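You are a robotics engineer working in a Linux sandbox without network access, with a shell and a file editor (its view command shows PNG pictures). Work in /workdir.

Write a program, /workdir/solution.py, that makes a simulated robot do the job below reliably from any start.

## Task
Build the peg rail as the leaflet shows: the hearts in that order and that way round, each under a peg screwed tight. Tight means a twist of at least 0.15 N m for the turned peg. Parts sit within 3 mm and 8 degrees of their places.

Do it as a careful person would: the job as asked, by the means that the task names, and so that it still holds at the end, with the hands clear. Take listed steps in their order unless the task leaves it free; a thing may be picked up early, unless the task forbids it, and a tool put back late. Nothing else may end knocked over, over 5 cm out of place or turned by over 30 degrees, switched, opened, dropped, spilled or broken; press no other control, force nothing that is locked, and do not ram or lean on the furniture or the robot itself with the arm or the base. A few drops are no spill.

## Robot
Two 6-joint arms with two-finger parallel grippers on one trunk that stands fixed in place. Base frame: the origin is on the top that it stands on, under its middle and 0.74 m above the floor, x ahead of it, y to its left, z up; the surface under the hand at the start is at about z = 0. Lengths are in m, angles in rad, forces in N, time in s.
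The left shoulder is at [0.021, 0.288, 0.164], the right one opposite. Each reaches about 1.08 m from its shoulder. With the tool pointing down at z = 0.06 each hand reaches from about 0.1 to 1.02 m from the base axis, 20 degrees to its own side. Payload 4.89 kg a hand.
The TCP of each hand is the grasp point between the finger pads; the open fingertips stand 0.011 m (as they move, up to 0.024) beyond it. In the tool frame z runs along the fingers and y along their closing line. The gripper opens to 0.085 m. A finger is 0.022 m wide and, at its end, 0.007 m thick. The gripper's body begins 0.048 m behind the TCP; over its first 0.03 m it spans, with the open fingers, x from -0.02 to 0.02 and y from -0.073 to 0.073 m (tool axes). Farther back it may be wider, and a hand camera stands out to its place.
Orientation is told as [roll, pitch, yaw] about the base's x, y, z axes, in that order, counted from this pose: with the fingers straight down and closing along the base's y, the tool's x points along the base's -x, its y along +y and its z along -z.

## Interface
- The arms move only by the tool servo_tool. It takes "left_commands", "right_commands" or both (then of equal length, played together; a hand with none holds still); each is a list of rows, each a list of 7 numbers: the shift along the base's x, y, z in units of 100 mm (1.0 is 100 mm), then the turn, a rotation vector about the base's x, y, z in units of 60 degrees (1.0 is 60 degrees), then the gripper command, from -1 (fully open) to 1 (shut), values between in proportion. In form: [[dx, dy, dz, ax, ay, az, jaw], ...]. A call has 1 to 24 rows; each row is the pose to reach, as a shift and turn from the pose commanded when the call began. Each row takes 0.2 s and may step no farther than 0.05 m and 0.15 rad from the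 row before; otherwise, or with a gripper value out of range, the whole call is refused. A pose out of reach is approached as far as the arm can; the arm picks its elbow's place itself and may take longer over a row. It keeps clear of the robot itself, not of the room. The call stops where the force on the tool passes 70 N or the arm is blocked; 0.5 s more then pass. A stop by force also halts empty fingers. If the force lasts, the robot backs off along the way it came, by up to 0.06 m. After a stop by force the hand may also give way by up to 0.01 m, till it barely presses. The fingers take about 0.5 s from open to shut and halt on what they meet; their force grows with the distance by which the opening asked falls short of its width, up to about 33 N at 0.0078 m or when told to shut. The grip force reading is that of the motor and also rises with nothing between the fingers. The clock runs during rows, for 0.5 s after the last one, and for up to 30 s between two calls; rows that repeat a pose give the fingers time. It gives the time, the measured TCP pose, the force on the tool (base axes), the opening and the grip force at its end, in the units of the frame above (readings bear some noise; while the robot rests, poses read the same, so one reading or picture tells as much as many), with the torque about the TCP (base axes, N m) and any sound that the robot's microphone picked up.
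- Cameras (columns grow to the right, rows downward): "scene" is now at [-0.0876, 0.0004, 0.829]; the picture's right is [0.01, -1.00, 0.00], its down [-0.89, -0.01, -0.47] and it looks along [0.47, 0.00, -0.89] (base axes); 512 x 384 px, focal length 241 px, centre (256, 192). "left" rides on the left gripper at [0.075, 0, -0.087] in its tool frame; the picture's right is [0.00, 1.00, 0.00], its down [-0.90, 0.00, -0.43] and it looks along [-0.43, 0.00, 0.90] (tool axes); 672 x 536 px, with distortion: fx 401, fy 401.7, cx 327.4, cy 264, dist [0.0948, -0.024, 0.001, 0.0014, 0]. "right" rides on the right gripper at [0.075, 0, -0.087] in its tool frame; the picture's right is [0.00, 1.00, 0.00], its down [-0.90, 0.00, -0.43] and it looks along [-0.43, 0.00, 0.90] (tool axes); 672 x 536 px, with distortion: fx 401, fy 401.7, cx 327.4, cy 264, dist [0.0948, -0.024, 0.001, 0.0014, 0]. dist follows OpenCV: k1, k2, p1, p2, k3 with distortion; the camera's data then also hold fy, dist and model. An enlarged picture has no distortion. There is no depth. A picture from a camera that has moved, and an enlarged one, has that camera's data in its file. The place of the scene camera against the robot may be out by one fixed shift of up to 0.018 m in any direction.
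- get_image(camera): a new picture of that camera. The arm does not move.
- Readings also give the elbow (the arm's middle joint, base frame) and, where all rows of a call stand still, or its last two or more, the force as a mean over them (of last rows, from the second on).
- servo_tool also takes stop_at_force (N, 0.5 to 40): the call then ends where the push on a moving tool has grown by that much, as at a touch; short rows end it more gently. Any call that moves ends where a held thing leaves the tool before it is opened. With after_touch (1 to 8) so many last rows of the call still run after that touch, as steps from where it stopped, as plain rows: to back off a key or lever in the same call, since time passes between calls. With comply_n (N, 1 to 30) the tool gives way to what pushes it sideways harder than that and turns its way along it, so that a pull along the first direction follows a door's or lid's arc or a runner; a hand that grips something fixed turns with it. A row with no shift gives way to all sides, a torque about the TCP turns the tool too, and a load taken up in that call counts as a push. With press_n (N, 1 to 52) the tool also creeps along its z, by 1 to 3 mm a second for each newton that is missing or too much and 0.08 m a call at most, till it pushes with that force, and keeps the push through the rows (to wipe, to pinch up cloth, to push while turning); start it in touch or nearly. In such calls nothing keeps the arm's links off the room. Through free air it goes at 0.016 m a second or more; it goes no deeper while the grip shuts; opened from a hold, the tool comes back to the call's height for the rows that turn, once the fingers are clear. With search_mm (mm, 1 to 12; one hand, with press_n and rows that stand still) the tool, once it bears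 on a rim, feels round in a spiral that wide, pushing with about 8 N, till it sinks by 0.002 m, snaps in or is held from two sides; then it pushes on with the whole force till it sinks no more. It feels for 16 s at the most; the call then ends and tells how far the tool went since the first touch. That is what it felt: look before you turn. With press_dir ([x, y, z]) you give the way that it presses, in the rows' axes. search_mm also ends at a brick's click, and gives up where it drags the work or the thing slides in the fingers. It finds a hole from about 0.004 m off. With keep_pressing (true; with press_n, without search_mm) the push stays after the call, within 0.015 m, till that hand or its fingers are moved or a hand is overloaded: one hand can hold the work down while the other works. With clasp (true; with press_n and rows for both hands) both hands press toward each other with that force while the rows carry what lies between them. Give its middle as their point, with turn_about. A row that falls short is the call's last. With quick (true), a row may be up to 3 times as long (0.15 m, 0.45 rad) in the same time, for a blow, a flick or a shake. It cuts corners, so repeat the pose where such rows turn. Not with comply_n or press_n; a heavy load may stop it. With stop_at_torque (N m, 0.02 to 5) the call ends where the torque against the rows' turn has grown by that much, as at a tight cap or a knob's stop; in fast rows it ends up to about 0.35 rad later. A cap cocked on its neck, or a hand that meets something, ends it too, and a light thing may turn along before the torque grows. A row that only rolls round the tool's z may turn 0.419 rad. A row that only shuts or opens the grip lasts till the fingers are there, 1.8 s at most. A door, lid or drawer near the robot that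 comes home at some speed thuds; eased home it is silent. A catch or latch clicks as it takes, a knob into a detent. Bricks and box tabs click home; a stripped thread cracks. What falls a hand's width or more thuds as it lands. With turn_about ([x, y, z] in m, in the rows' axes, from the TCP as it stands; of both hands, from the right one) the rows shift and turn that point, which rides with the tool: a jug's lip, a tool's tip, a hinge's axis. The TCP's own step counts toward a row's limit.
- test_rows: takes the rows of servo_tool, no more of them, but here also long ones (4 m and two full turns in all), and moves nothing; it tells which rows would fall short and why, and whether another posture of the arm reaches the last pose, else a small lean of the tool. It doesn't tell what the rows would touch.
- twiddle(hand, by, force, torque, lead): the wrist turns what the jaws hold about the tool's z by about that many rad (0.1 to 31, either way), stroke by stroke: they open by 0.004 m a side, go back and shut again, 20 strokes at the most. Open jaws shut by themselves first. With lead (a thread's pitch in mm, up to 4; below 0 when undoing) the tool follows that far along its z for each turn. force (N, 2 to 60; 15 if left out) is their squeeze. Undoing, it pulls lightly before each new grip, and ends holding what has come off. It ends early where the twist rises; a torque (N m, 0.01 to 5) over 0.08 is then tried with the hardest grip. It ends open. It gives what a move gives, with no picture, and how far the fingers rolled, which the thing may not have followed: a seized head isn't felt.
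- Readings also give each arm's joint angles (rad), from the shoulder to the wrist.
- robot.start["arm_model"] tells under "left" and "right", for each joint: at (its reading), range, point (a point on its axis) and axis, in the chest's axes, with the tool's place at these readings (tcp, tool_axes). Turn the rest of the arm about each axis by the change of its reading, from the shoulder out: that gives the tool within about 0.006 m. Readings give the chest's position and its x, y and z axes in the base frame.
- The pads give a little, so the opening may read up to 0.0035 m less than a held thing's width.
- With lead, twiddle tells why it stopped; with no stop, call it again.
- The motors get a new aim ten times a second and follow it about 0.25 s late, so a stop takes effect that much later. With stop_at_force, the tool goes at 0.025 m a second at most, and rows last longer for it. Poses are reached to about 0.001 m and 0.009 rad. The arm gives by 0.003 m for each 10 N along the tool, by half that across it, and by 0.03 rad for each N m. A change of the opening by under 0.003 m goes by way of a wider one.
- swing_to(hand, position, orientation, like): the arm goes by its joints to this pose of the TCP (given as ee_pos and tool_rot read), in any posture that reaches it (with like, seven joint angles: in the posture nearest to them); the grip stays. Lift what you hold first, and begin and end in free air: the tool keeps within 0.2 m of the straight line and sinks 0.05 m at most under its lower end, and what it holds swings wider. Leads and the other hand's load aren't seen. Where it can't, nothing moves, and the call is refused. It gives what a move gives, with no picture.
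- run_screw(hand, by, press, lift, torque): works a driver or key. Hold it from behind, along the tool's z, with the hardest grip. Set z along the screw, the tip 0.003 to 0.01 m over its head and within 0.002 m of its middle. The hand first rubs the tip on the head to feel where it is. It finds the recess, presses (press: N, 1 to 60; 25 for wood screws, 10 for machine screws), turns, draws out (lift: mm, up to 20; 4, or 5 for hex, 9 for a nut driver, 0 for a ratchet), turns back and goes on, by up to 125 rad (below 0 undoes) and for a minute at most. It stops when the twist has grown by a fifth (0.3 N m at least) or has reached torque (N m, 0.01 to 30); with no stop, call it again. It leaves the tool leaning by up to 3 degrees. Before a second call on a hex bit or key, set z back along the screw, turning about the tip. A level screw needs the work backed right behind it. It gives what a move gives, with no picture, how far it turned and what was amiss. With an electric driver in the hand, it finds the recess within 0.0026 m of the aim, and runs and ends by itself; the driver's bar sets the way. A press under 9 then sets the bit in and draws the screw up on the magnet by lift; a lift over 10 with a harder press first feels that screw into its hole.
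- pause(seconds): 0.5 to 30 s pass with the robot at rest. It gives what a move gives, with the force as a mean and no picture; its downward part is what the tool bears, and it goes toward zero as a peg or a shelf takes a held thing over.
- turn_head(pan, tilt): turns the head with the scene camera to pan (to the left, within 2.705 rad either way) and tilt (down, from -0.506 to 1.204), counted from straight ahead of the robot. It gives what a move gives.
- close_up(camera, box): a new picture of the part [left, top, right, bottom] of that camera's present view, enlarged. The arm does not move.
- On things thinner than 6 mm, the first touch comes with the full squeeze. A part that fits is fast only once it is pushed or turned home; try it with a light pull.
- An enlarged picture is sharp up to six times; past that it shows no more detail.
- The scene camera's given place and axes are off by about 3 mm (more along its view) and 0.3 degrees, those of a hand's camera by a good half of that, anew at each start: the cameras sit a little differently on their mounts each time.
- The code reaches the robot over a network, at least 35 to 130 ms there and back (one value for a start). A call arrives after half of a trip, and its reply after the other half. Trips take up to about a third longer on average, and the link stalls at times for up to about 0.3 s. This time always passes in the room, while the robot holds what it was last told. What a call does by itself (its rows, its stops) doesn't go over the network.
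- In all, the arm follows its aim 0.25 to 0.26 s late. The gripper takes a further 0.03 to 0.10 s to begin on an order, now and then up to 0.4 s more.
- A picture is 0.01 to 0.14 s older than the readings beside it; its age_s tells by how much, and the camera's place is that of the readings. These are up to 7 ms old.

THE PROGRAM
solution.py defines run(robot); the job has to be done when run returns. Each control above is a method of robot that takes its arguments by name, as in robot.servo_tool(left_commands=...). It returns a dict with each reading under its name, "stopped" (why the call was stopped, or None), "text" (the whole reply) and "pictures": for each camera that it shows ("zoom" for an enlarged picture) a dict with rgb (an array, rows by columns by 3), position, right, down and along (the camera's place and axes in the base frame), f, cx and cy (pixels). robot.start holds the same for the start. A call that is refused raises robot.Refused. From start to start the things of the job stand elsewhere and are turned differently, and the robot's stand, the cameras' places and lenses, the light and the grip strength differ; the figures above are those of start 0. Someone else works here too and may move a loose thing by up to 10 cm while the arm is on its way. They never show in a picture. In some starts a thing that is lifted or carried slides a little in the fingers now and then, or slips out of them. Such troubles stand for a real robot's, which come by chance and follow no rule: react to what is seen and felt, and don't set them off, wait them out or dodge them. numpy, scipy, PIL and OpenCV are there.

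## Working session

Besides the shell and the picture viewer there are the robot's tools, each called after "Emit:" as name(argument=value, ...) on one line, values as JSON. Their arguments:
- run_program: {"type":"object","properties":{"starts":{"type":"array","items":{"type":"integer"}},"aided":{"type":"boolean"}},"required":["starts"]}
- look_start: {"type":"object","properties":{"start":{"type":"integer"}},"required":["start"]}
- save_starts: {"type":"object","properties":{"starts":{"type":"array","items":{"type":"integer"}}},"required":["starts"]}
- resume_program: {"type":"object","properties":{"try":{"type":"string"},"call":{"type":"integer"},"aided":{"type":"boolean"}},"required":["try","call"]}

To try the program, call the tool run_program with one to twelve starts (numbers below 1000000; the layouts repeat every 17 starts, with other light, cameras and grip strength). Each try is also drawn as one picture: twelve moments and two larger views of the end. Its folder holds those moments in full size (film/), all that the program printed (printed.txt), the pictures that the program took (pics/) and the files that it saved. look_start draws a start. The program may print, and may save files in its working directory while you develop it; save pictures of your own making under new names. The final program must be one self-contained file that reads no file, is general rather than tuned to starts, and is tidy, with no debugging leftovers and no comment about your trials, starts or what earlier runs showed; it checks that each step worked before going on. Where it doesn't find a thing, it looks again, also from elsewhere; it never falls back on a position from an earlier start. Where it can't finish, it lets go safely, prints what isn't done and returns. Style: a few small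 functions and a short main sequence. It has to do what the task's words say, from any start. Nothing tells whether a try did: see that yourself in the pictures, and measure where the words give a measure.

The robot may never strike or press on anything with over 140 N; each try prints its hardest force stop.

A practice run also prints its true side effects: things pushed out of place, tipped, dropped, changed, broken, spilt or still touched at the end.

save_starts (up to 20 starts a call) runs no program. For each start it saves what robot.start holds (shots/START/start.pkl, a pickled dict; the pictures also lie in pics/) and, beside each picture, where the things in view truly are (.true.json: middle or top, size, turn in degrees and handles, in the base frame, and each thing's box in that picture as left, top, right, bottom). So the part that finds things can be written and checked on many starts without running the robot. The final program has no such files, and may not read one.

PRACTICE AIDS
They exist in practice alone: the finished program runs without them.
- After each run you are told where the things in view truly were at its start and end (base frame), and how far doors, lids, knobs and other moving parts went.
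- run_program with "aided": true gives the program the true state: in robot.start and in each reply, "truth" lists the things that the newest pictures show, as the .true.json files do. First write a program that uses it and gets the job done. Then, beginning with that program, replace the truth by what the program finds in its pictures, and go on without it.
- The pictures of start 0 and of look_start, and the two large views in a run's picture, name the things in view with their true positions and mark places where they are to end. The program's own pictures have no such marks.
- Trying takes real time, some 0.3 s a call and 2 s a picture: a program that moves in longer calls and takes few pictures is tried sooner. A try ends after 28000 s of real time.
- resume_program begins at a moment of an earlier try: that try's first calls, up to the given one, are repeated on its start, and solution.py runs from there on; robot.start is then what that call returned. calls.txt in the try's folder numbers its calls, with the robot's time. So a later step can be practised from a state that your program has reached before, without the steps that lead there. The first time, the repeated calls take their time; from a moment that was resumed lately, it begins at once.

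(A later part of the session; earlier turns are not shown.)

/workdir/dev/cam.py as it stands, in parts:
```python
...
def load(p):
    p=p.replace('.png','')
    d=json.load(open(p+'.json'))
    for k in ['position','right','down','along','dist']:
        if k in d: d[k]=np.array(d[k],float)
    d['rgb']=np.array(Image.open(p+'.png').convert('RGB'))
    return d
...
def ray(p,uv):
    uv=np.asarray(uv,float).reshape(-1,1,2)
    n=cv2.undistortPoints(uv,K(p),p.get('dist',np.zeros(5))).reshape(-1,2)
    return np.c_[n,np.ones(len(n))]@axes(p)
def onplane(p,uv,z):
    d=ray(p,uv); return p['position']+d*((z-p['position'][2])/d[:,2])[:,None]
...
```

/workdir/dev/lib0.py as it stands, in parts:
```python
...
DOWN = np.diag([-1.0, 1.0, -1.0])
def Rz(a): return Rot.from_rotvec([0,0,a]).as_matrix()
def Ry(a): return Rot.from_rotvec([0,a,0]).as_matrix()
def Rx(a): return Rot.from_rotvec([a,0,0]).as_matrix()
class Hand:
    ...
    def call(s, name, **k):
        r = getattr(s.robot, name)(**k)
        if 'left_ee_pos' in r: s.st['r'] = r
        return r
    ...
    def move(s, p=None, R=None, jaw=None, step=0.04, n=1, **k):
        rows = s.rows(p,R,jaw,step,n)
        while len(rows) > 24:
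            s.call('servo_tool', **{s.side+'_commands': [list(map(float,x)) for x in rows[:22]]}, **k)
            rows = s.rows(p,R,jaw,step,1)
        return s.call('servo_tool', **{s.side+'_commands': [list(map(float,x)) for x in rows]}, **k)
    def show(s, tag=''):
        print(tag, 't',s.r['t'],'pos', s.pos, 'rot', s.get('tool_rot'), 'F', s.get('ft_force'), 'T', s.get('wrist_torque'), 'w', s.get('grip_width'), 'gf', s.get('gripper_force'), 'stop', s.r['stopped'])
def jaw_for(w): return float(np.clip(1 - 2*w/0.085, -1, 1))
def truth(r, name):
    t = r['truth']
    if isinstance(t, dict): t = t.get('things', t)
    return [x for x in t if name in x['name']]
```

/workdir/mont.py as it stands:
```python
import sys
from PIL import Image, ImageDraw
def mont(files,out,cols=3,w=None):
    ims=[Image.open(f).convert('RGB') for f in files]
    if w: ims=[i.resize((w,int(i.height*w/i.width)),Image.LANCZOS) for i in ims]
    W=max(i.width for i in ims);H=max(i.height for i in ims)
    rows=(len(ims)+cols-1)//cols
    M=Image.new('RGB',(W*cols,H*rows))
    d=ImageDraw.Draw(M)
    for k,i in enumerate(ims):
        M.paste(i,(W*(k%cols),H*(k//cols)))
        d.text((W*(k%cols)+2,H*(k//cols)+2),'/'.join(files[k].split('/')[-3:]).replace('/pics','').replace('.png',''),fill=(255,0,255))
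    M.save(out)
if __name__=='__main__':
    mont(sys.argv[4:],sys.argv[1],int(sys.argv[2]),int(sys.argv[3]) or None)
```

View /workdir/m.png

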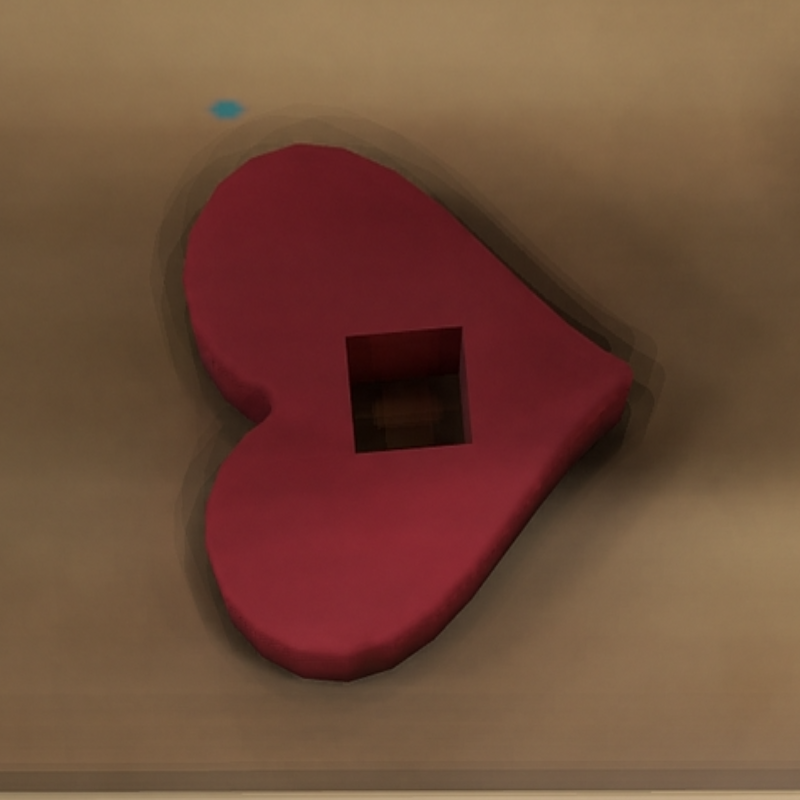

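```bash
cd /workdir; cat dev/lib0.py > solution.py; cat >> solution.py <<'E'
np.set_printoptions(precision=4,suppress=True)
def run(robot):
    st = {'r': robot.start}
    L = Hand(robot,'left',st); Rr = Hand(robot,'right',st)
    L.move([0.40,0.05,0.28], np.eye(3))
    R=Ry(np.radians(25.5))
    cam=R@DOWN@np.array([0.075,0,-0.087])
    L.move(np.array([0.398,-0.016,0.2])-cam, R); L.move(np.array([0.398,-0.016,0.2])-cam, R); L.show()
    robot.close_up(camera='left', box=[327-90,264-72,327+90,264+72])
    L.move(np.array([0.31,-0.0275,0.22])-cam, R); L.move(np.array([0.31,-0.0275,0.22])-cam, R); L.show()
    robot.close_up(camera='left', box=[327-56,264-45,327+56,264+45])
    # heart
    R=Rz(np.radians(5+90-180))
    L.move([0.398,-0.016,0.13],R, jaw=jaw_for(0.066)); L.show()
    c=np.array([0.398,-0.016,0])+Rz(np.radians(5))@np.array([0,0.010,0])
    L.move(c+[0,0,0.09],R);L.move(c+[0,0,0.09],R)
    robot.get_image(camera='left')
    L.move(c+[0,0,0.043],R,step=0.02); L.show('down')
    L.move(jaw=1); L.show('grip')
    L.move(c+[0,0,0.10],R); L.show('up')
    robot.get_image(camera='left')
    robot.close_up(camera='left', box=[327-120,200,327+120,392])
    print(truth(robot.get_image(camera='left'),'red'))
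E
```

```text
(no output)
```

Emit:
run_program(starts=[0], aided=true)

```text
start 0: the program ran to its end; ended at 15 s after 17 calls; force stops 1, the hardest at 70 N; side effects: none; picture: runs/004_start0/film.png
truly, at the start (base frame, m): red rail heart middle [0.398, -0.016, 0.026], turned 5.0 degrees; teal rail heart middle [0.445, 0.105, 0.026], turned -42.0 degrees; yellow rail heart middle [0.222, -0.077, 0.026], turned -110.0 degrees; purple rail heart middle [0.231, 0.159, 0.026], turned 118.0 degrees; turned peg middle [0.343, 0.199, 0.048], turned 159.0 degrees; turned peg middle [0.426, -0.081, 0.048], turned 132.0 degrees; turned peg middle [0.457, -0.165, 0.048], turned -139.0 degrees; turned peg middle [0.338, -0.332, 0.048], turned 175.0 degrees; peg rail leaflet middle [0.597, -0.065, 0.133], turned -90.0 degrees; art brush middle [0.643, 0.477, 0.125], turned -155.0 degrees; art brush middle [0.632, 0.484, 0.126], turned -152.0 degrees; rail jig board middle [0.35, -0.065, 0.016], turned -90.0 degrees; white rail middle [0.31, -0.065, 0.038], turned -90.0 degrees; art brush middle [0.632, 0.502, 0.126], turned 159.0 degrees; thread spool middle [0.66, -0.615, 0.022], turned 90.0 degrees; blue sock middle [0.349, 0.395, 0.004], its own corners (two of the hem, then the upper outer ends) [[0.208, 0.433, 0.005], [0.341, 0.33, 0.005], [0.501, 0.402, 0.006], [0.474, 0.452, 0.007]], the middle of its top edge [0.321, 0.4, 0.001], 100% lying open
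truly, at the end (base frame, m): red rail heart middle [0.399, -0.017, 0.026], turned 5.0 degrees; teal rail heart middle [0.445, 0.105, 0.026], turned -42.0 degrees; yellow rail heart middle [0.222, -0.077, 0.026], turned -110.0 degrees; purple rail heart middle [0.231, 0.159, 0.026], turned 118.0 degrees; turned peg middle [0.343, 0.199, 0.048], turned 159.0 degrees; turned peg middle [0.426, -0.081, 0.048], turned 132.0 degrees; turned peg middle [0.457, -0.165, 0.048], turned -139.0 degrees; turned peg middle [0.338, -0.332, 0.048], turned 175.0 degrees; rail jig board middle [0.35, -0.065, 0.016], turned -90.0 degrees; white rail middle [0.31, -0.065, 0.038], turned -90.0 degrees; peg rail leaflet middle [0.597, -0.065, 0.133], turned -90.0 degrees; blue sock middle [0.349, 0.395, 0.004], its own corners (two of the hem, then the upper outer ends) [[0.208, 0.433, 0.005], [0.341, 0.33, 0.005], [0.501, 0.402, 0.006], [0.474, 0.452, 0.007]], the middle of its top edge [0.321, 0.4, 0.001], 100% lying open; thread spool middle [0.66, -0.615, 0.022], turned 90.0 degrees; tea towel middle [0.357, -0.55, 0.021], its own corners [[0.471, -0.461, 0.014], [0.468, -0.547, 0.01], [0.261, -0.643, 0.001], [0.388, -0.509, 0.046]], 21% lying open
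 t 4.2 pos [ 0.4284 -0.0159  0.0888] rot [-0.007  0.441  0.   ] F [-0.8  0.1 -0.4] T [-0.02  0.01  0.  ] w 0.0854 gf 0.1 stop None
 t 6.4 pos [ 0.3397 -0.0275  0.1083] rot [-0.002  0.445 -0.003] F [-0.1 -0.2 -0.8] T [0.02 0.04 0.01] w 0.0854 gf 0.1 stop None
 t 9.3 pos [ 0.3978 -0.0158  0.1309] rot [ 0.    -0.002 -1.487] F [-0.9  0.4  0. ] T [-0.03 -0.03  0.  ] w 0.0664 gf 0.0 stop None
down t 12.5 pos [ 0.397  -0.0066  0.047 ] rot [-0.012  0.003 -1.485] F [-2.   2.6 12.7] T [ 0.12  0.53 -0.06] w 0.0678 gf 4.1 stop None
grip t 13.9 pos [ 0.396  -0.0077  0.0551] rot [-0.002  0.002 -1.485] F [1.4 0.  0.1] T [ 0.03 -0.04 -0.01] w 0.0 gf 26.9 stop stopped in row 1 (left hand): the force on the tool passed its limit at 70 N (the readings are from after the stop); the commanded pose is now the measured one
up t 14.9 pos [ 0.3969 -0.0057  0.1009] rot [ 0.001  0.    -1.485] F [ 1.2  0.  -0.3] T [-0.02  0.01  0.01] w 0.0 gf 26.8 stop None
[{'name': 'red rail heart', 'centre': [0.399, -0.017, 0.026], 'size': [0.052, 0.044, 0.01], 'yaw': 5.0, 'tilt': 0, 'foot_top_z': [0.021, 0.031]}]
```

```bash
cd /workdir; ls runs/004_start0/pics/*.png; python3 mont.py m.png 3 0 $(ls runs/004_start0/pics/*.png | grep -v 000_)
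```

```text
runs/004_start0/pics/000_left.png
runs/004_start0/pics/000_right.png
runs/004_start0/pics/000_scene.png
runs/004_start0/pics/004_zoom.png
runs/004_start0/pics/008_zoom.png
runs/004_start0/pics/013_left.png
runs/004_start0/pics/017_left.png
runs/004_start0/pics/018_zoom.png
runs/004_start0/pics/019_left.png
```

View /workdir/m.png

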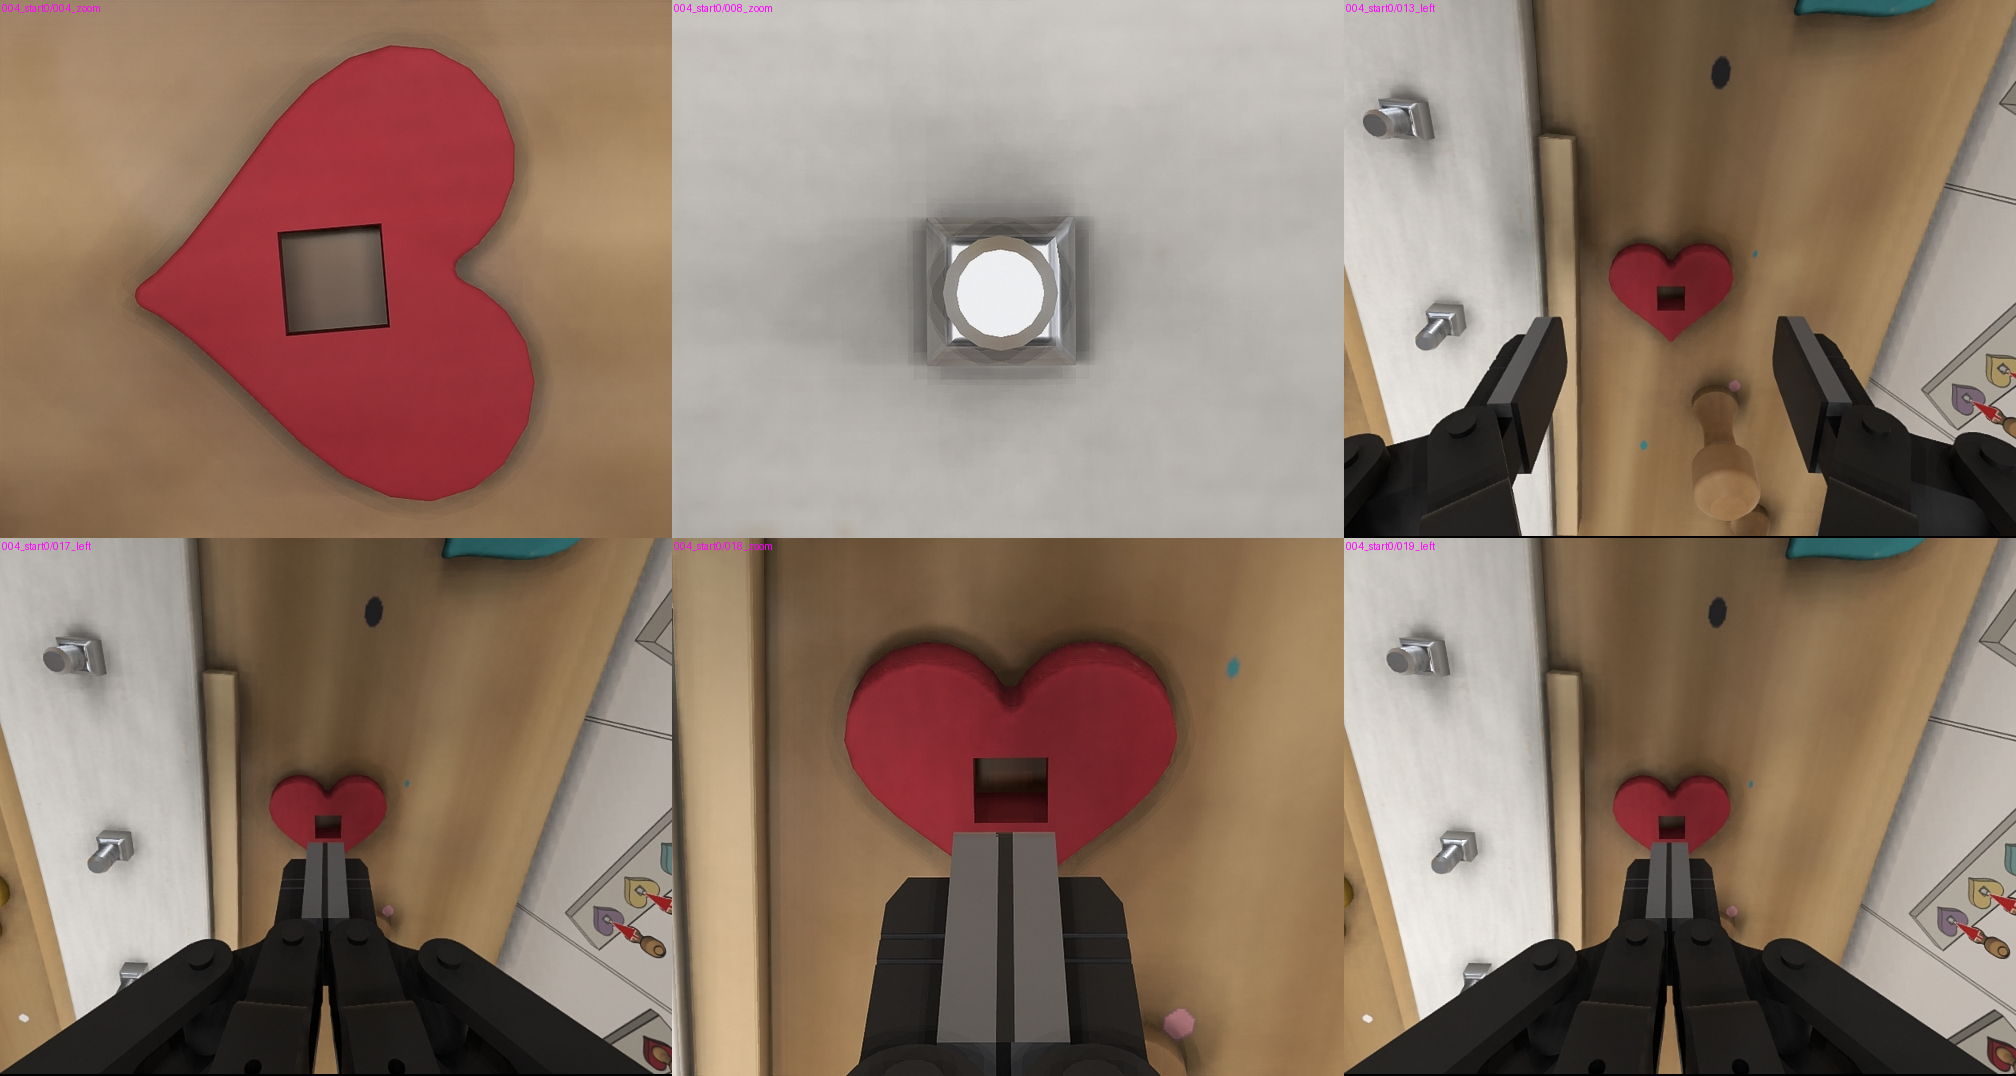

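```bash
cd /workdir; python3 -c "
import sys; sys.path.insert(0,'dev')
from cam import *
np.set_printoptions(precision=4,suppress=True,linewidth=150)
h=load('runs/004_start0/pics/004_zoom')
print(h['position'])
hole=onplane(h,[(278,232),(381,224),(390,326),(286,335)],0.031)
print(hole, np.linalg.norm(hole-np.roll(hole,1,0),axis=1))
c=hole.mean(0)
rgb=h['rgb'].astype(float)
m=((rgb[...,0]/(rgb[...,1]+1))>2.0).astype(np.uint8)
cs,_=cv2.findContours(m,cv2.RETR_EXTERNAL,cv2.CHAIN_APPROX_NONE)
C=max(cs,key=len)[:,0]+0.5
P=onplane(h,C,0.030)-c
ex=(hole[3]-hole[0])+(hole[2]-hole[1]); ex/=np.linalg.norm(ex); ey=np.array([-ex[1],ex[0],0]); print(np.degrees(np.arctan2(ex[1],ex[0])))
Q=np.c_[P@ex,P@ey]*1000
print(Q.min(0),Q.max(0))
A=cv2.approxPolyDP(Q.astype(np.float32).reshape(-1,1,2),0.13,True)[:,0]
print(np.round(A,2).tolist())
s=load('runs/004_start0/pics/008_zoom')
f=onplane(s,[(927-672,218),(1075-672,217),(1076-672,365),(927-672,365)],0.043);print(f,np.linalg.norm(f-np.roll(f,1,0),axis=1))
print(onplane(s,[(957-672,293),(1044-672,293),(944-672,293),(1057-672,293)],0.0555))
a=load('runs/003_start0/pics/002_left')
print('battens',onplane(a,[(105,80),(382,82),(382,97),(107,95),(130,188),(377,189),(375,200),(133,199),(34,117),(46,117),(60,166),(49,166),(455,120),(443,119),(438,168),(448,168)],0.031))
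"
cat dev/lib0.py > solution.py; cat >> solution.py <<'E'
np.set_printoptions(precision=4,suppress=True)
def run(robot):
    st = {'r': robot.start}
    L = Hand(robot,'left',st); Rr = Hand(robot,'right',st)
    L.move([0.35,0.2,0.28], np.eye(3), jaw=jaw_for(0.045))
    L.move([0.343,0.199,0.12], np.eye(3)); L.move([0.343,0.199,0.11], np.eye(3))
    L.move([0.343,0.199,0.08], np.eye(3), step=0.01); L.show()
    robot.close_up(camera='left', box=[327-120,200,327+120,392])
    L.move(jaw=1); L.show('grip')
    L.move([0.343,0.199,0.15], np.eye(3)); L.show()
    robot.get_image(camera='left')
    robot.close_up(camera='left', box=[327-120,200,327+120,392])
    L.move([0.33,0.1,0.30], Rz(np.pi/2)); L.show()
    R=Rz(np.pi/2)@Ry(np.radians(-64.5))
    cam=R@DOWN@np.array([0.075,0,-0.087])
    Rr.move([0.4,-0.3,0.36], np.eye(3))
    Rr.move(np.array([0.33,-0.2,0.265])-cam, R); Rr.move(np.array([0.33,-0.16,0.265])-cam, R); Rr.show()
    r=robot.get_image(camera='right'); print(truth(r,'turned'))
    robot.close_up(camera='right', box=[327-75,264-60,327+75,264+60])
    L.move([0.33,0.1,0.30], Rz(0.0)); L.show()
    robot.close_up(camera='right', box=[327-75,264-60,327+75,264+60])
    robot.get_image(camera='right')
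    L.move([0.33,0.13,0.30], Rx(-1.0)); L.show()
    robot.close_up(camera='right', box=[327-75,264-80,327+75,264+40])
E
```

```text
[ 0.3974 -0.0154  0.1998]
[[ 0.3935 -0.023   0.031 ]
 [ 0.3926 -0.0114  0.031 ]
 [ 0.404  -0.0104  0.031 ]
 [ 0.405  -0.0221  0.031 ]] [0.0116 0.0116 0.0115 0.0117]
4.854613234860154
[-25.677  -22.5066] [25.8342 21.5686]
[[-25.68000030517578, 8.210000038146973], [-24.690000534057617, 3.7100000381469727], [-22.219999313354492, -0.5699999928474426], [-17.649999618530273, -5.599999904632568], [-11.199999809265137, -11.119999885559082], [-5.619999885559082, -16.239999771118164], [-2.200000047683716, -20.149999618530273], [-1.2100000381469727, -21.81999969482422], [-0.6800000071525574, -22.31999969482422], [0.20999999344348907, -22.510000228881836], [1.2799999713897705, -21.90999984741211], [2.3299999237060547, -20.190000534057617], [5.21999979019165, -16.799999237060547], [9.399999618530273, -12.829999923706055], [18.31999969482422, -5.070000171661377], [22.190000534057617, -0.7400000095367432], [24.989999771118164, 4.349999904632568], [25.829999923706055, 9.149999618530273], [24.75, 13.890000343322754], [22.209999084472656, 17.489999771118164], [17.600000381469727, 20.59000015258789], [14.15999984741211, 21.440000534057617], [12.920000076293945, 21.540000915527344], [9.140000343322754, 21.059999465942383], [5.480000019073486, 19.219999313354492], [2.6500000953674316, 16.510000228881836], [1.100000023841858, 14.149999618530273], [0.7300000190734863, 13.84000015258789], [0.03999999910593033, 13.670000076293945], [-0.8500000238418579, 13.970000267028809], [-1.7699999809265137, 15.0600004196167], [-2.6600000858306885, 16.610000610351562], [-5.820000171661377, 19.469999313354492], [-9.3100004196167, 21.1200008392334], [-13.350000381469727, 21.56999969482422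], [-18.450000762939453, 20.18000030517578], [-22.309999465942383, 17.329999923706055], [-24.920000076293945, 13.239999771118164]]
[[ 0.3054 -0.0337  0.043 ]
 [ 0.3054 -0.0228  0.043 ]
 [ 0.3162 -0.0228  0.043 ]
 [ 0.3162 -0.0337  0.043 ]] [0.0108 0.0109 0.0109 0.0109]
[[ 0.3108 -0.0312  0.0555]
 [ 0.3108 -0.0253  0.0555]
 [ 0.3108 -0.0321  0.0555]
 [ 0.3108 -0.0244  0.0555]]
battens [[ 0.2631 -0.1753  0.031 ]
 [ 0.262   0.0433  0.031 ]
 [ 0.2728  0.044   0.031 ]
 [ 0.2738 -0.1766  0.031 ]
 [ 0.3486 -0.1756  0.031 ]
 [ 0.3481  0.0446  0.031 ]
 [ 0.3583  0.0434  0.031 ]
 [ 0.3585 -0.1752  0.031 ]
 [ 0.2917 -0.2378  0.031 ]
 [ 0.2914 -0.2285  0.031 ]
 [ 0.3304 -0.2294  0.031 ]
 [ 0.3306 -0.2384  0.031 ]
 [ 0.2908  0.1055  0.031 ]
 [ 0.2899  0.0955  0.031 ]
 [ 0.3298  0.0967  0.031 ]
 [ 0.3299  0.1054  0.031 ]]
```

Emit:
run_program(starts=[0], aided=true)

```text
start 0: the program ran to its end; ended at 22 s after 20 calls; force stops 0; side effects: pr peg0 is still touched; picture: runs/005_start0/film.png
truly, at the start (base frame, m): red rail heart middle [0.398, -0.016, 0.026], turned 5.0 degrees; teal rail heart middle [0.445, 0.105, 0.026], turned -42.0 degrees; yellow rail heart middle [0.222, -0.077, 0.026], turned -110.0 degrees; purple rail heart middle [0.231, 0.159, 0.026], turned 118.0 degrees; turned peg middle [0.343, 0.199, 0.048], turned 159.0 degrees; turned peg middle [0.426, -0.081, 0.048], turned 132.0 degrees; turned peg middle [0.457, -0.165, 0.048], turned -139.0 degrees; turned peg middle [0.338, -0.332, 0.048], turned 175.0 degrees; peg rail leaflet middle [0.597, -0.065, 0.133], turned -90.0 degrees; art brush middle [0.643, 0.477, 0.125], turned -155.0 degrees; art brush middle [0.632, 0.484, 0.126], turned -152.0 degrees; rail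 jig board middle [0.35, -0.065, 0.016], turned -90.0 degrees; white rail middle [0.31, -0.065, 0.038], turned -90.0 degrees; art brush middle [0.632, 0.502, 0.126], turned 159.0 degrees; thread spool middle [0.66, -0.615, 0.022], turned 90.0 degrees; blue sock middle [0.349, 0.395, 0.004], its own corners (two of the hem, then the upper outer ends) [[0.208, 0.433, 0.005], [0.341, 0.33, 0.005], [0.501, 0.402, 0.006], [0.474, 0.452, 0.007]], the middle of its top edge [0.321, 0.4, 0.001], 100% lying open
truly, at the end (base frame, m): red rail heart middle [0.398, -0.016, 0.026], turned 5.0 degrees; teal rail heart middle [0.445, 0.105, 0.026], turned -42.0 degrees; yellow rail heart middle [0.222, -0.077, 0.026], turned -110.0 degrees; purple rail heart middle [0.231, 0.159, 0.026], turned 118.0 degrees; turned peg middle [0.33, 0.103, 0.282], turned 175.0 degrees; turned peg middle [0.426, -0.081, 0.048], turned 132.0 degrees; turned peg middle [0.338, -0.332, 0.048], turned 175.0 degrees; white rail middle [0.31, -0.065, 0.038], turned -90.0 degrees; rail jig board middle [0.35, -0.065, 0.016], turned -90.0 degrees; peg rail leaflet middle [0.597, -0.065, 0.133], turned -90.0 degrees; blue sock middle [0.349, 0.395, 0.004], its own corners (two of the hem, then the upper outer ends) [[0.208, 0.433, 0.005], [0.341, 0.33, 0.005], [0.501, 0.402, 0.006], [0.474, 0.452, 0.007]], the middle of its top edge [0.321, 0.4, 0.001], 100% lying open
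 t 5.4 pos [0.3428 0.1991 0.0798] rot [ 0.002 -0.002  0.002] F [ 0.1 -0.5  0.5] T [0.02 0.02 0.01] w 0.0452 gf 0.0 stop None
grip t 6.5 pos [0.3428 0.1991 0.0802] rot [ 0.002 -0.003  0.   ] F [0.8 0.3 0.5] T [ 0.01  0.04 -0.01] w 0.0268 gf 32.5 stop None
 t 7.5 pos [0.3428 0.1984 0.1496] rot [0.    0.    0.002] F [-0.5 -0.7 -0.3] T [0.01 0.01 0.01] w 0.0268 gf 33.2 stop None
 t 10.7 pos [0.3305 0.1005 0.2999] rot [-0.004 -0.002  1.569] F [0.9 0.2 0. ] T [-0.02  0.02 -0.03] w 0.0268 gf 32.8 stop None
 t 16.7 pos [ 0.3294 -0.0491  0.2952] rot [ 0.016 -1.117  1.561] F [-0.1 -0.4  0.6] T [0.01 0.01 0.02] w 0.0854 gf 0.2 stop None
[{'name': 'turned peg', 'centre': [0.331, 0.101, 0.267], 'size': [0.027, 0.027, 0.054], 'yaw': -112.0, 'tilt': 0, 'foot_top_z': [0.24, 0.295]}, {'name': 'turned peg', 'centre': [0.426, -0.081, 0.048], 'size': [0.027, 0.027, 0.054], 'yaw': 132.0, 'tilt': 0, 'foot_top_z': [0.021, 0.075]}, {'name': 'turned peg', 'centre': [0.457, -0.165, 0.048], 'size': [0.027, 0.027, 0.054], 'yaw': -139.0, 'tilt': 0, 'foot_top_z': [0.021, 0.075]}, {'name': 'turned peg', 'centre': [0.338, -0.332, 0.048], 'size': [0.027, 0.027, 0.054], 'yaw': 175.0, 'tilt': 0, 'foot_top_z': [0.021, 0.075]}]
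 t 19.9 pos [0.3297 0.0996 0.3005] rot [0.    0.003 0.003] F [-0.5  1.2 -0.1] T [-0.02 -0.02  0.01] w 0.0268 gf 33.0 stop None
 t 22.3 pos [0.3297 0.1294 0.2997] rot [-1.001  0.     0.002] F [-0.3 -0.4 -1.1] T [ 0.01 -0.05  0.03] w 0.0263 gf 32.9 stop None
```

```bash
cd /workdir; ls runs/005_start0/pics/*.png; python3 mont.py m.png 3 0 $(ls runs/005_start0/pics/*.png | grep -v 000_)
```

```text
runs/005_start0/pics/000_left.png
runs/005_start0/pics/000_right.png
runs/005_start0/pics/000_scene.png
runs/005_start0/pics/006_zoom.png
runs/005_start0/pics/009_left.png
runs/005_start0/pics/010_zoom.png
runs/005_start0/pics/017_right.png
runs/005_start0/pics/018_zoom.png
runs/005_start0/pics/020_zoom.png
runs/005_start0/pics/021_right.png
runs/005_start0/pics/024_zoom.png
```

View /workdir/m.png

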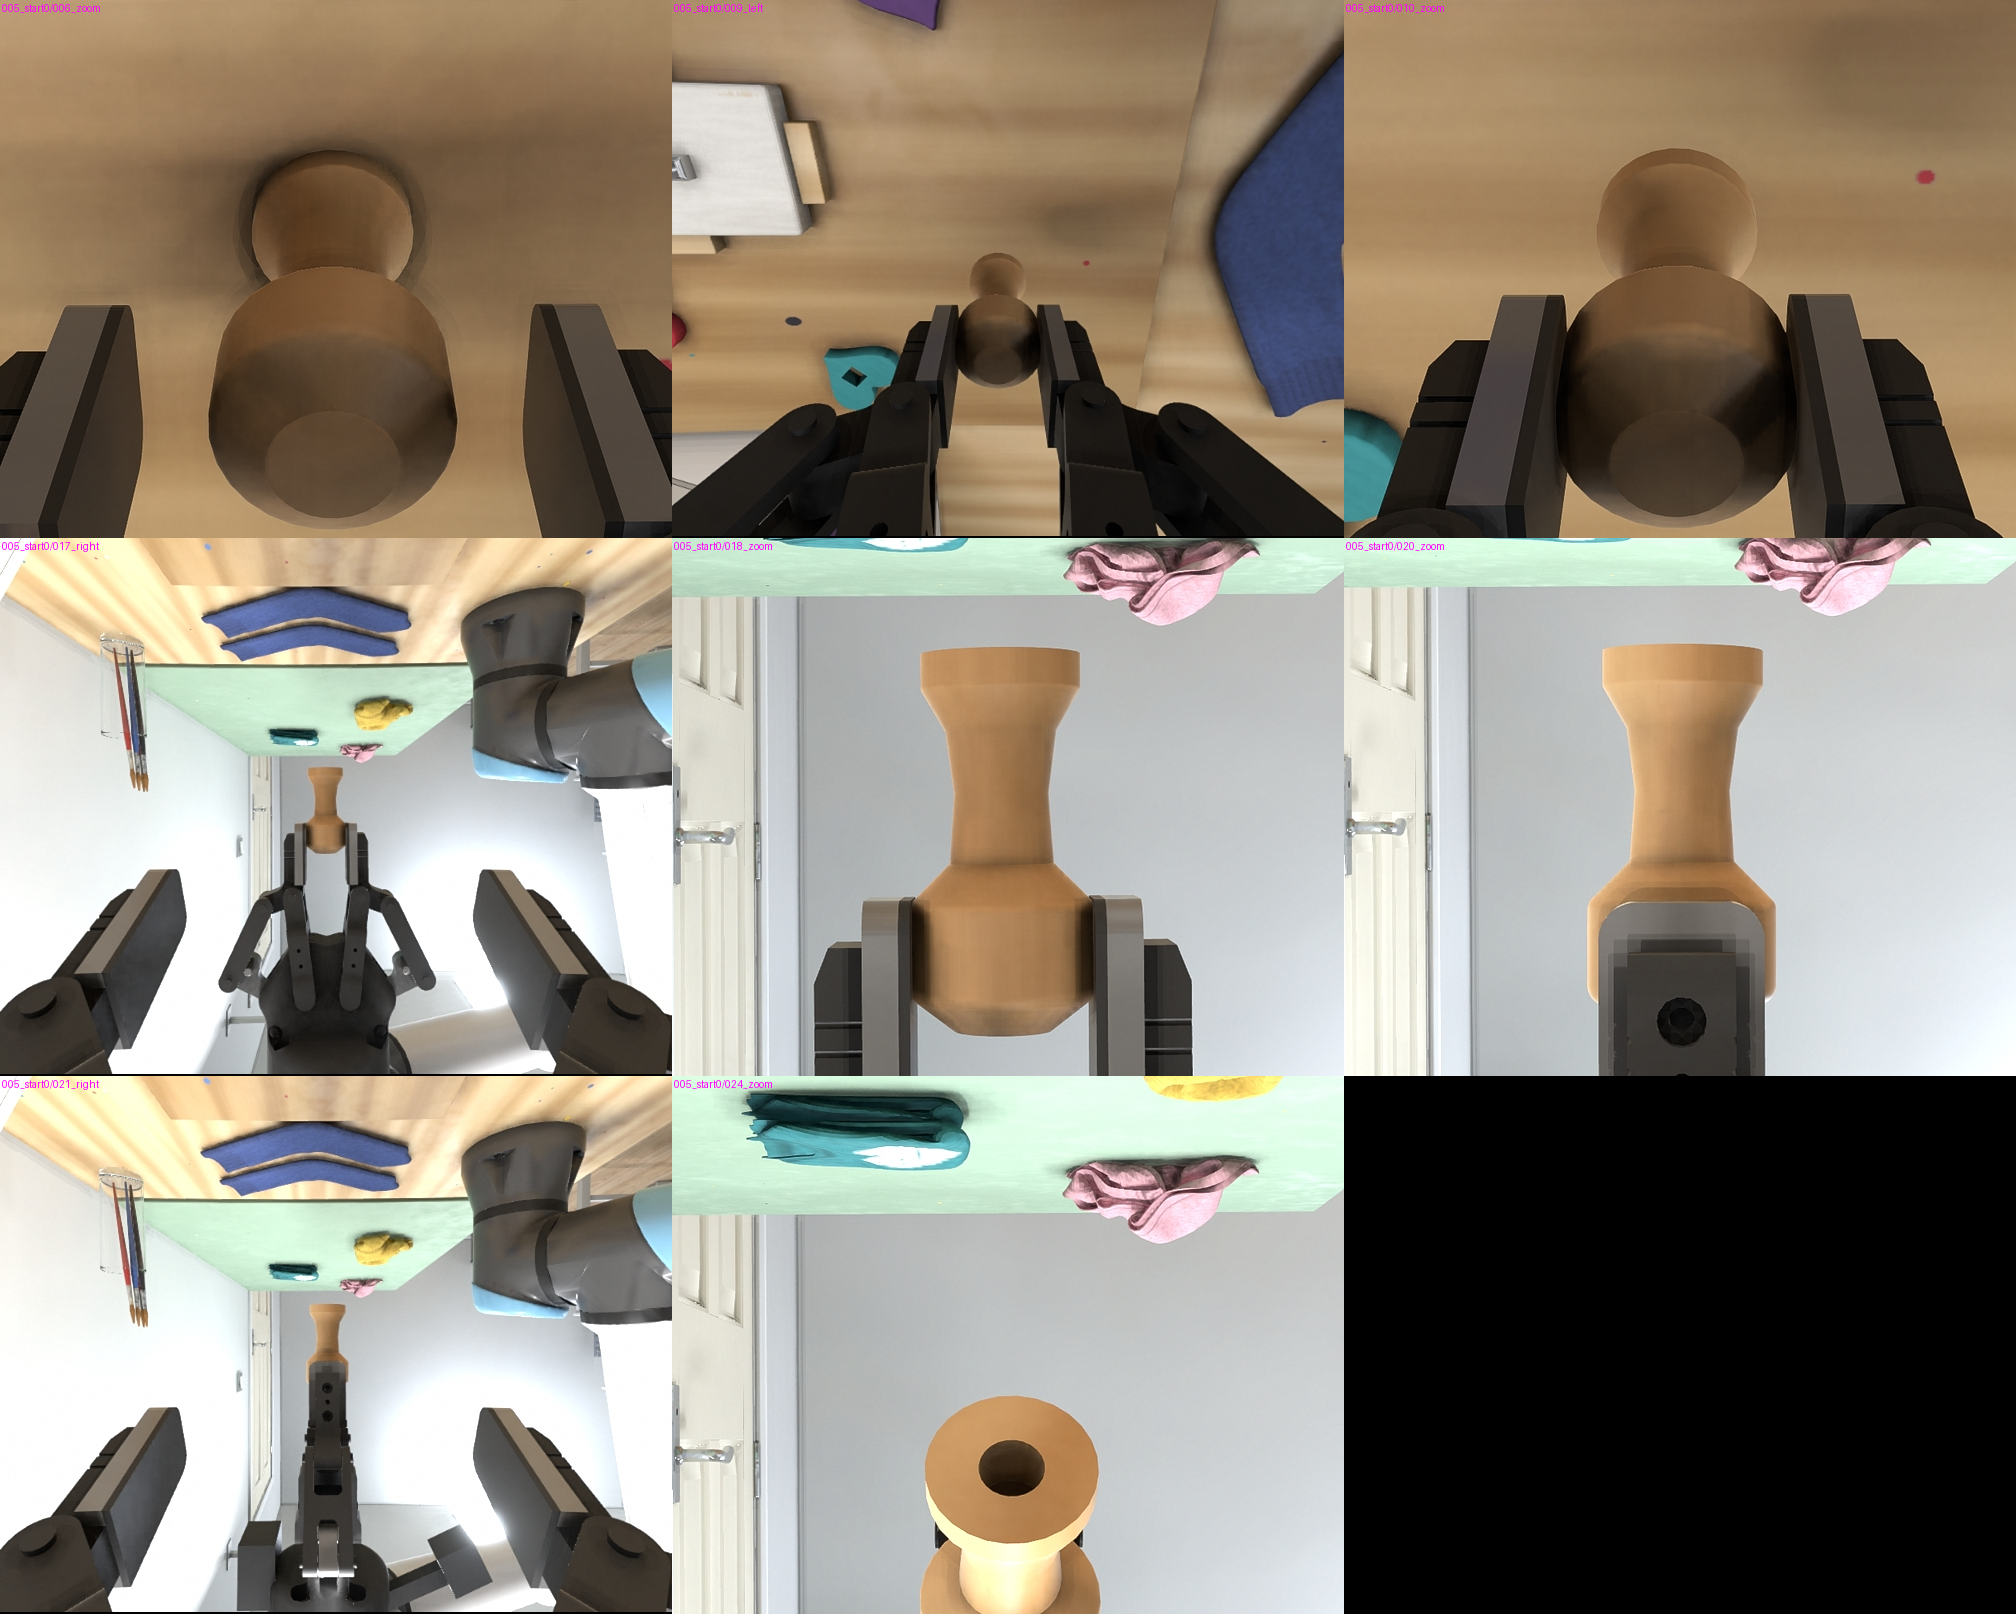

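```bash
cd /workdir; python3 -c "
import sys; sys.path.insert(0,'dev')
from cam import *
np.set_printoptions(precision=1,suppress=True,linewidth=150)
def ony(p,uv,y):
    d=ray(p,uv); return p['position']+d*((y-p['position'][1])/d[:,1])[:,None]
h=load('runs/005_start0/pics/018_zoom')
rgb=h['rgb'].astype(float); m=(rgb[...,0]-rgb[...,2])>40
rows=[]
for v in range(104,500,6):
    xs=np.where(m[v,230:440])[0]+230
    if len(xs)>5:
        P=ony(h,[(xs[0],v+.5),(xs[-1]+1,v+.5)],0.1005); rows.append((P[0,2]*1000,abs(P[0,0]-P[1,0])*500))
print(np.array(rows).T)
h=load('runs/005_start0/pics/020_zoom')
print(ony(h,[(1588-1344,903-538),(1776-1344,903-538),(1588-1344,990-538),(1603-1344,650-538),(1603-1344,686-538),(1627-1344,727-538),(1635-1344,791-538),(1631-1344,862-538)],0.0996)*1000)
h=load('runs/005_start0/pics/018_zoom')
print('top',ony(h,[(958-672,1030-538),(1047-672,1030-538),(1000-672,1036-538)],0.1005)*1000)
print('finger',ony(h,[(912-672,897-538),(862-672,900-538),(862-672,940-538),(828-672,948-538),(814-672,982-538),(814-672,1070-538)],0.1005-0.011)*1000-[330.5,0,299.9])
h=load('runs/005_start0/pics/017_right')
print('grip',ony(h,[(283,886-538),(262,898-538),(219,980-538),(225,992-538),(260,1000-538),(268,1040-538)],0.1005-0.012)*1000-[330.5,0,299.9])
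h=load('runs/005_start0/pics/021_right')
print('side',ony(h,[(306,1470-1076),(350,1470-1076),(246,1521-1076),(238,1600-1076),(455,1524-1076),(492,1581-1076),(428,1545-1076),(462,1597-1076)],0.0996-0.02)*1000-[329.7,0,300.5])
"
cat dev/lib0.py > solution.py; cat >> solution.py <<'E'
np.set_printoptions(precision=4,suppress=True)
def fine(H,p,R):
    H.move(p,R); H.move(p,R)
def run(robot):
    st = {'r': robot.start}
    L = Hand(robot,'left',st); Rr = Hand(robot,'right',st)
    L.move([0.35,0.1,0.28], np.eye(3), jaw=jaw_for(0.066))
    # purple heart, across lobes
    a=np.radians(118); R=Rz(a-np.pi/2)
    off=Rz(a)@np.array([0,0.0088,0])
    c=np.array([0.231,0.159,0])+off
    fine(L,c+[0,0,0.09],R)
    robot.get_image(camera='left')
    L.move(c+[0,0,0.043],R,step=0.02); L.show('down')
    L.move(jaw=1); L.show('grip')
    L.move(c+[0,0,0.10],R); L.show('up')
    robot.close_up(camera='left', box=[327-120,200,327+120,392])
    print(truth(robot.get_image(camera='left'),'purple'))
    R=Rz(np.radians(-179))
    s=np.array([0.31,0.0475,0]); c=s+[0.0083,0,0]
    L.move(c+[0,0,0.10],Rz(-1.2)); fine(L,c+[0,0,0.09],R); L.show('over')
    robot.close_up(camera='left', box=[327-120,200,327+120,392])
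    print(truth(robot.get_image(camera='left'),'purple'))
    L.move(c+[0,0,0.05],R,stop_at_force=5); L.show('touch')
    robot.close_up(camera='left', box=[327-120,200,327+120,392])
    r=L.call('servo_tool',left_commands=[[0,0,0,0,0,0,1]]*4,press_n=10); L.show('press')
    print(truth(robot.get_image(camera='left'),'purple'))
    L.move(jaw=jaw_for(0.062)); L.show('open')
    L.move(L.pos+[0,0,0.05]); print(truth(robot.get_image(camera='left'),'purple'))
    L.move([0.343,0.199,0.14], np.eye(3), jaw=jaw_for(0.045)); fine(L,[0.343,0.199,0.11], np.eye(3))
    L.move([0.343,0.199,0.077], np.eye(3), step=0.01); L.show()
    L.move(jaw=1); L.show('grip')
    L.move([0.343,0.199,0.13], np.eye(3))
    fine(L,s+[0,0,0.122],np.eye(3)); L.show('over')
    robot.close_up(camera='left', box=[327-120,180,327+120,372])
    L.move(s+[0,0,0.09],np.eye(3),stop_at_force=5); L.show('touch')
    print(truth(robot.get_image(camera='left'),'turned'))
    r=L.call('twiddle',hand='left',by=6.3,force=20,torque=0.25,lead=1.25); L.show('tw'); print(r['text'])
    print(truth(robot.get_image(camera='left'),'turned'))
    r=L.call('twiddle',hand='left',by=31,force=20,torque=0.25,lead=1.25); L.show('tw'); print(r['text'])
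    print(truth(robot.get_image(camera='left'),'turned'))
    L.move(L.pos+[0,0,0.05],jaw=jaw_for(0.045)); print(truth(robot.get_image(camera='left'),'turned'))
E
```

```text
[[241.2 242.  242.9 243.7 244.6 245.5 246.4 247.2 248.1 249.  249.8 250.7 251.6 252.5 253.3 254.2 255.1 255.9 256.8 257.7 258.6 259.4 260.3 261.2
  262.  262.9 263.8 264.6 265.5 266.4 267.2 268.1 269.  269.8 270.7 271.6 272.5 273.3 274.2 275.  275.9 276.8 277.6 278.5 279.4 280.2 281.1 282.
  282.9 283.7 284.6 285.5 286.3 287.2 288.1 288.9 289.8 290.7 291.5 292.4 293.3 294.2 295.  295.9 296.8]
 [  7.5  11.6  11.6  11.5  11.6  11.5  11.5  11.4  10.8  10.4   9.8   9.3   8.8   8.3   7.9   7.8   7.7   7.5   7.5   7.3   7.2   7.1   7.    6.9
    6.8   6.8   6.8   7.    7.    7.    7.1   7.2   7.2   7.3   7.3   7.4   7.7   8.5   9.5  10.3  11.2  12.   12.8  12.2  11.5  11.2  11.1  11.1
   11.   10.9  10.9  10.9  10.9  10.9  10.9  10.9  10.9  10.9  11.1  11.7  10.8   9.7   8.6   7.5   5.9]]
[[342.9  99.6 278.4]
 [315.7  99.6 278.6]
 [342.9  99.6 291. ]
 [340.4  99.6 241.9]
 [340.5  99.6 247.1]
 [337.1  99.6 253.1]
 [336.   99.6 262.3]
 [336.6  99.6 272.6]]
top [[337.  100.5 296.4]
 [324.1 100.5 296.5]
 [330.9 100.5 297.3]]
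finger [[ 12.4  89.5 -23.3]
 [ 19.4  89.5 -22.9]
 [ 19.4  89.5 -17.4]
 [ 24.1  89.5 -16.3]
 [ 26.1  89.5 -11.6]
 [ 26.2  89.5   0.6]]
grip [[ 26.8  88.5  15.5]
 [ 39.7  88.5  22.6]
 [ 65.5  88.5  71. ]
 [ 61.8  88.5  78.1]
 [ 40.7  88.5  83.2]
 [ 35.7  88.5 106.2]]
side [[ 12.9  79.6  40.9]
 [-13.2  79.6  41.1]
 [ 48.1  79.6  69.6]
 [ 52.4  79.6 113.3]
 [-73.9  79.6  71.6]
 [-93.8  79.6 102.9]
 [-58.   79.6  83.6]
 [-76.6  79.6 112. ]]
```

Emit:
run_program(starts=[0], aided=true)

```text
start 0: the program ran to its end; ended at 124 s after 38 calls; force stops 0; side effects: none; picture: runs/006_start0/film.png
truly, at the start (base frame, m): red rail heart middle [0.398, -0.016, 0.026], turned 5.0 degrees; teal rail heart middle [0.445, 0.105, 0.026], turned -42.0 degrees; yellow rail heart middle [0.222, -0.077, 0.026], turned -110.0 degrees; purple rail heart middle [0.231, 0.159, 0.026], turned 118.0 degrees; turned peg middle [0.343, 0.199, 0.048], turned 159.0 degrees; turned peg middle [0.426, -0.081, 0.048], turned 132.0 degrees; turned peg middle [0.457, -0.165, 0.048], turned -139.0 degrees; turned peg middle [0.338, -0.332, 0.048], turned 175.0 degrees; peg rail leaflet middle [0.597, -0.065, 0.133], turned -90.0 degrees; art brush middle [0.643, 0.477, 0.125], turned -155.0 degrees; art brush middle [0.632, 0.484, 0.126], turned -152.0 degrees; rail jig board middle [0.35, -0.065, 0.016], turned -90.0 degrees; white rail middle [0.31, -0.065, 0.038], turned -90.0 degrees; art brush middle [0.632, 0.502, 0.126], turned 159.0 degrees; thread spool middle [0.66, -0.615, 0.022], turned 90.0 degrees; blue sock middle [0.349, 0.395, 0.004], its own corners (two of the hem, then the upper outer ends) [[0.208, 0.433, 0.005], [0.341, 0.33, 0.005], [0.501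, 0.402, 0.006], [0.474, 0.452, 0.007]], the middle of its top edge [0.321, 0.4, 0.001], 100% lying open
truly, at the end (base frame, m): red rail heart middle [0.398, -0.017, 0.026], turned 5.0 degrees; teal rail heart middle [0.445, 0.105, 0.026], turned -42.0 degrees; yellow rail heart middle [0.222, -0.077, 0.026], turned -110.0 degrees; purple rail heart middle [0.309, 0.047, 0.042], turned -90.0 degrees; turned peg middle [0.309, 0.048, 0.076], turned 148.0 degrees; turned peg middle [0.426, -0.081, 0.048], turned 132.0 degrees; turned peg middle [0.457, -0.165, 0.048], turned -139.0 degrees; turned peg middle [0.338, -0.332, 0.048], turned 175.0 degrees; white rail middle [0.309, -0.065, 0.038], turned -90.0 degrees; rail jig board middle [0.35, -0.065, 0.016], turned -90.0 degrees; peg rail leaflet middle [0.597, -0.065, 0.133], turned -90.0 degrees; blue sock middle [0.349, 0.395, 0.004], its own corners (two of the hem, then the upper outer ends) [[0.208, 0.433, 0.005], [0.341, 0.33, 0.005], [0.501, 0.402, 0.006], [0.474, 0.452, 0.007]], the middle of its top edge [0.321, 0.4, 0.001], 100% lying open; thread spool middle [0.66, -0.615, 0.022], turned 90.0 degrees; tea towel middle [0.357, -0.55, 0.021], its own corners [[0.471, -0.461, 0.014], [0.468, -0.547, 0.01], [0.261, -0.643, 0.001], [0.388, -0.509, 0.046]], 21% lying open
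0.027, 0.054], 'yaw': 132.0, 'tilt': 0, 'foot_top_z': [0.021, 0.075]}, {'name': 'turned peg', 'centre': [0.457, -0.165, 0.048], 'size': [0.027, 0.027, 0.054], 'yaw': -139.0, 'tilt': 0, 'foot_top_z': [0.021, 0.075]}, {'name': 'turned peg', 'centre': [0.338, -0.332, 0.048], 'size': [0.027, 0.027, 0.054], 'yaw': 175.0, 'tilt': 0, 'foot_top_z': [0.021, 0.075]}]
tw t 122.3 pos [0.3098 0.048  0.1055] rot [-0.01   0.009  2.953] F [ 0.2 -1.8  0. ] T [-0.01  0.02  0.  ] w 0.0406 gf 0.0 stop None
t: 122.3
left_ee_pos: [0.3098, 0.048, 0.1055]
left_tool_rot: [-0.01, 0.009, 2.953]
left_ft_force: [0.2, -1.8, 0.0]
left_mean force: [-0.07, -0.15, -0.17]
left_wrist_torque: [-0.01, 0.02, 0.0]
left_grip_width: 0.0406
left_gripper_force: 0.0
left_joint angles: [0.684, 0.045, 0.0, 2.189, 2.238, 1.585, -2.646]
left_elbow: [0.0703, 0.4034, 0.5899]
right_ee_pos: [0.5906, -0.3442, 0.34]
right_tool_rot: [0.0, 0.0, 0.0]
right_ft_force: [0.4, 0.4, 0.1]
right_mean force: [0.01, -0.27, -0.09]
right_wrist_torque: [-0.01, 0.01, 0.0]
right_grip_width: 0.0854
right_gripper_force: 0.1
right_joint angles: [-0.112, 0.063, 0.0, 1.524, 1.587, 1.571, -0.112]
right_elbow: [0.09, -0.4152, 0.5884]
chest position: [-0.0001, -0.0001, 0.1642]
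chest axes: [[1.0, 0.0, 0.0], [0.0, 1.0, 0.0], [0.0, 0.0, 1.0]]
head pan, tilt: [0.005, 1.087]
fingers rolled: 19.024
strokes: 7
[{'name': 'turned peg', 'centre': [0.309, 0.048, 0.076], 'size': [0.027, 0.027, 0.054], 'yaw': 148.0, 'tilt': 0, 'foot_top_z': [0.049, 0.103]}, {'name': 'turned peg', 'centre': [0.426, -0.081, 0.048], 'size': [0.027, 0.027, 0.054], 'yaw': 132.0, 'tilt': 0, 'foot_top_z': [0.021, 0.075]}, {'name': 'turned peg', 'centre': [0.457, -0.165, 0.048], 'size': [0.027, 0.027, 0.054], 'yaw': -139.0, 'tilt': 0, 'foot_top_z': [0.021, 0.075]}, {'name': 'turned peg', 'centre': [0.338, -0.332, 0.048], 'size': [0.027, 0.027, 0.054], 'yaw': 175.0, 'tilt': 0, 'foot_top_z': [0.021, 0.075]}]
[{'name': 'turned peg', 'centre': [0.309, 0.048, 0.076], 'size': [0.027, 0.027, 0.054], 'yaw': 148.0, 'tilt': 0, 'foot_top_z': [0.049, 0.103]}, {'name': 'turned peg', 'centre': [0.426, -0.081, 0.048], 'size': [0.027, 0.027, 0.054], 'yaw': 132.0, 'tilt': 0, 'foot_top_z': [0.021, 0.075]}, {'name': 'turned peg', 'centre': [0.457, -0.165, 0.048], 'size': [0.027, 0.027, 0.054], 'yaw': -139.0, 'tilt': 0, 'foot_top_z': [0.021, 0.075]}, {'name': 'turned peg', 'centre': [0.338, -0.332, 0.048], 'size': [0.027, 0.027, 0.054], 'yaw': 175.0, 'tilt': 0, 'foot_top_z': [0.021, 0.075]}]
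```

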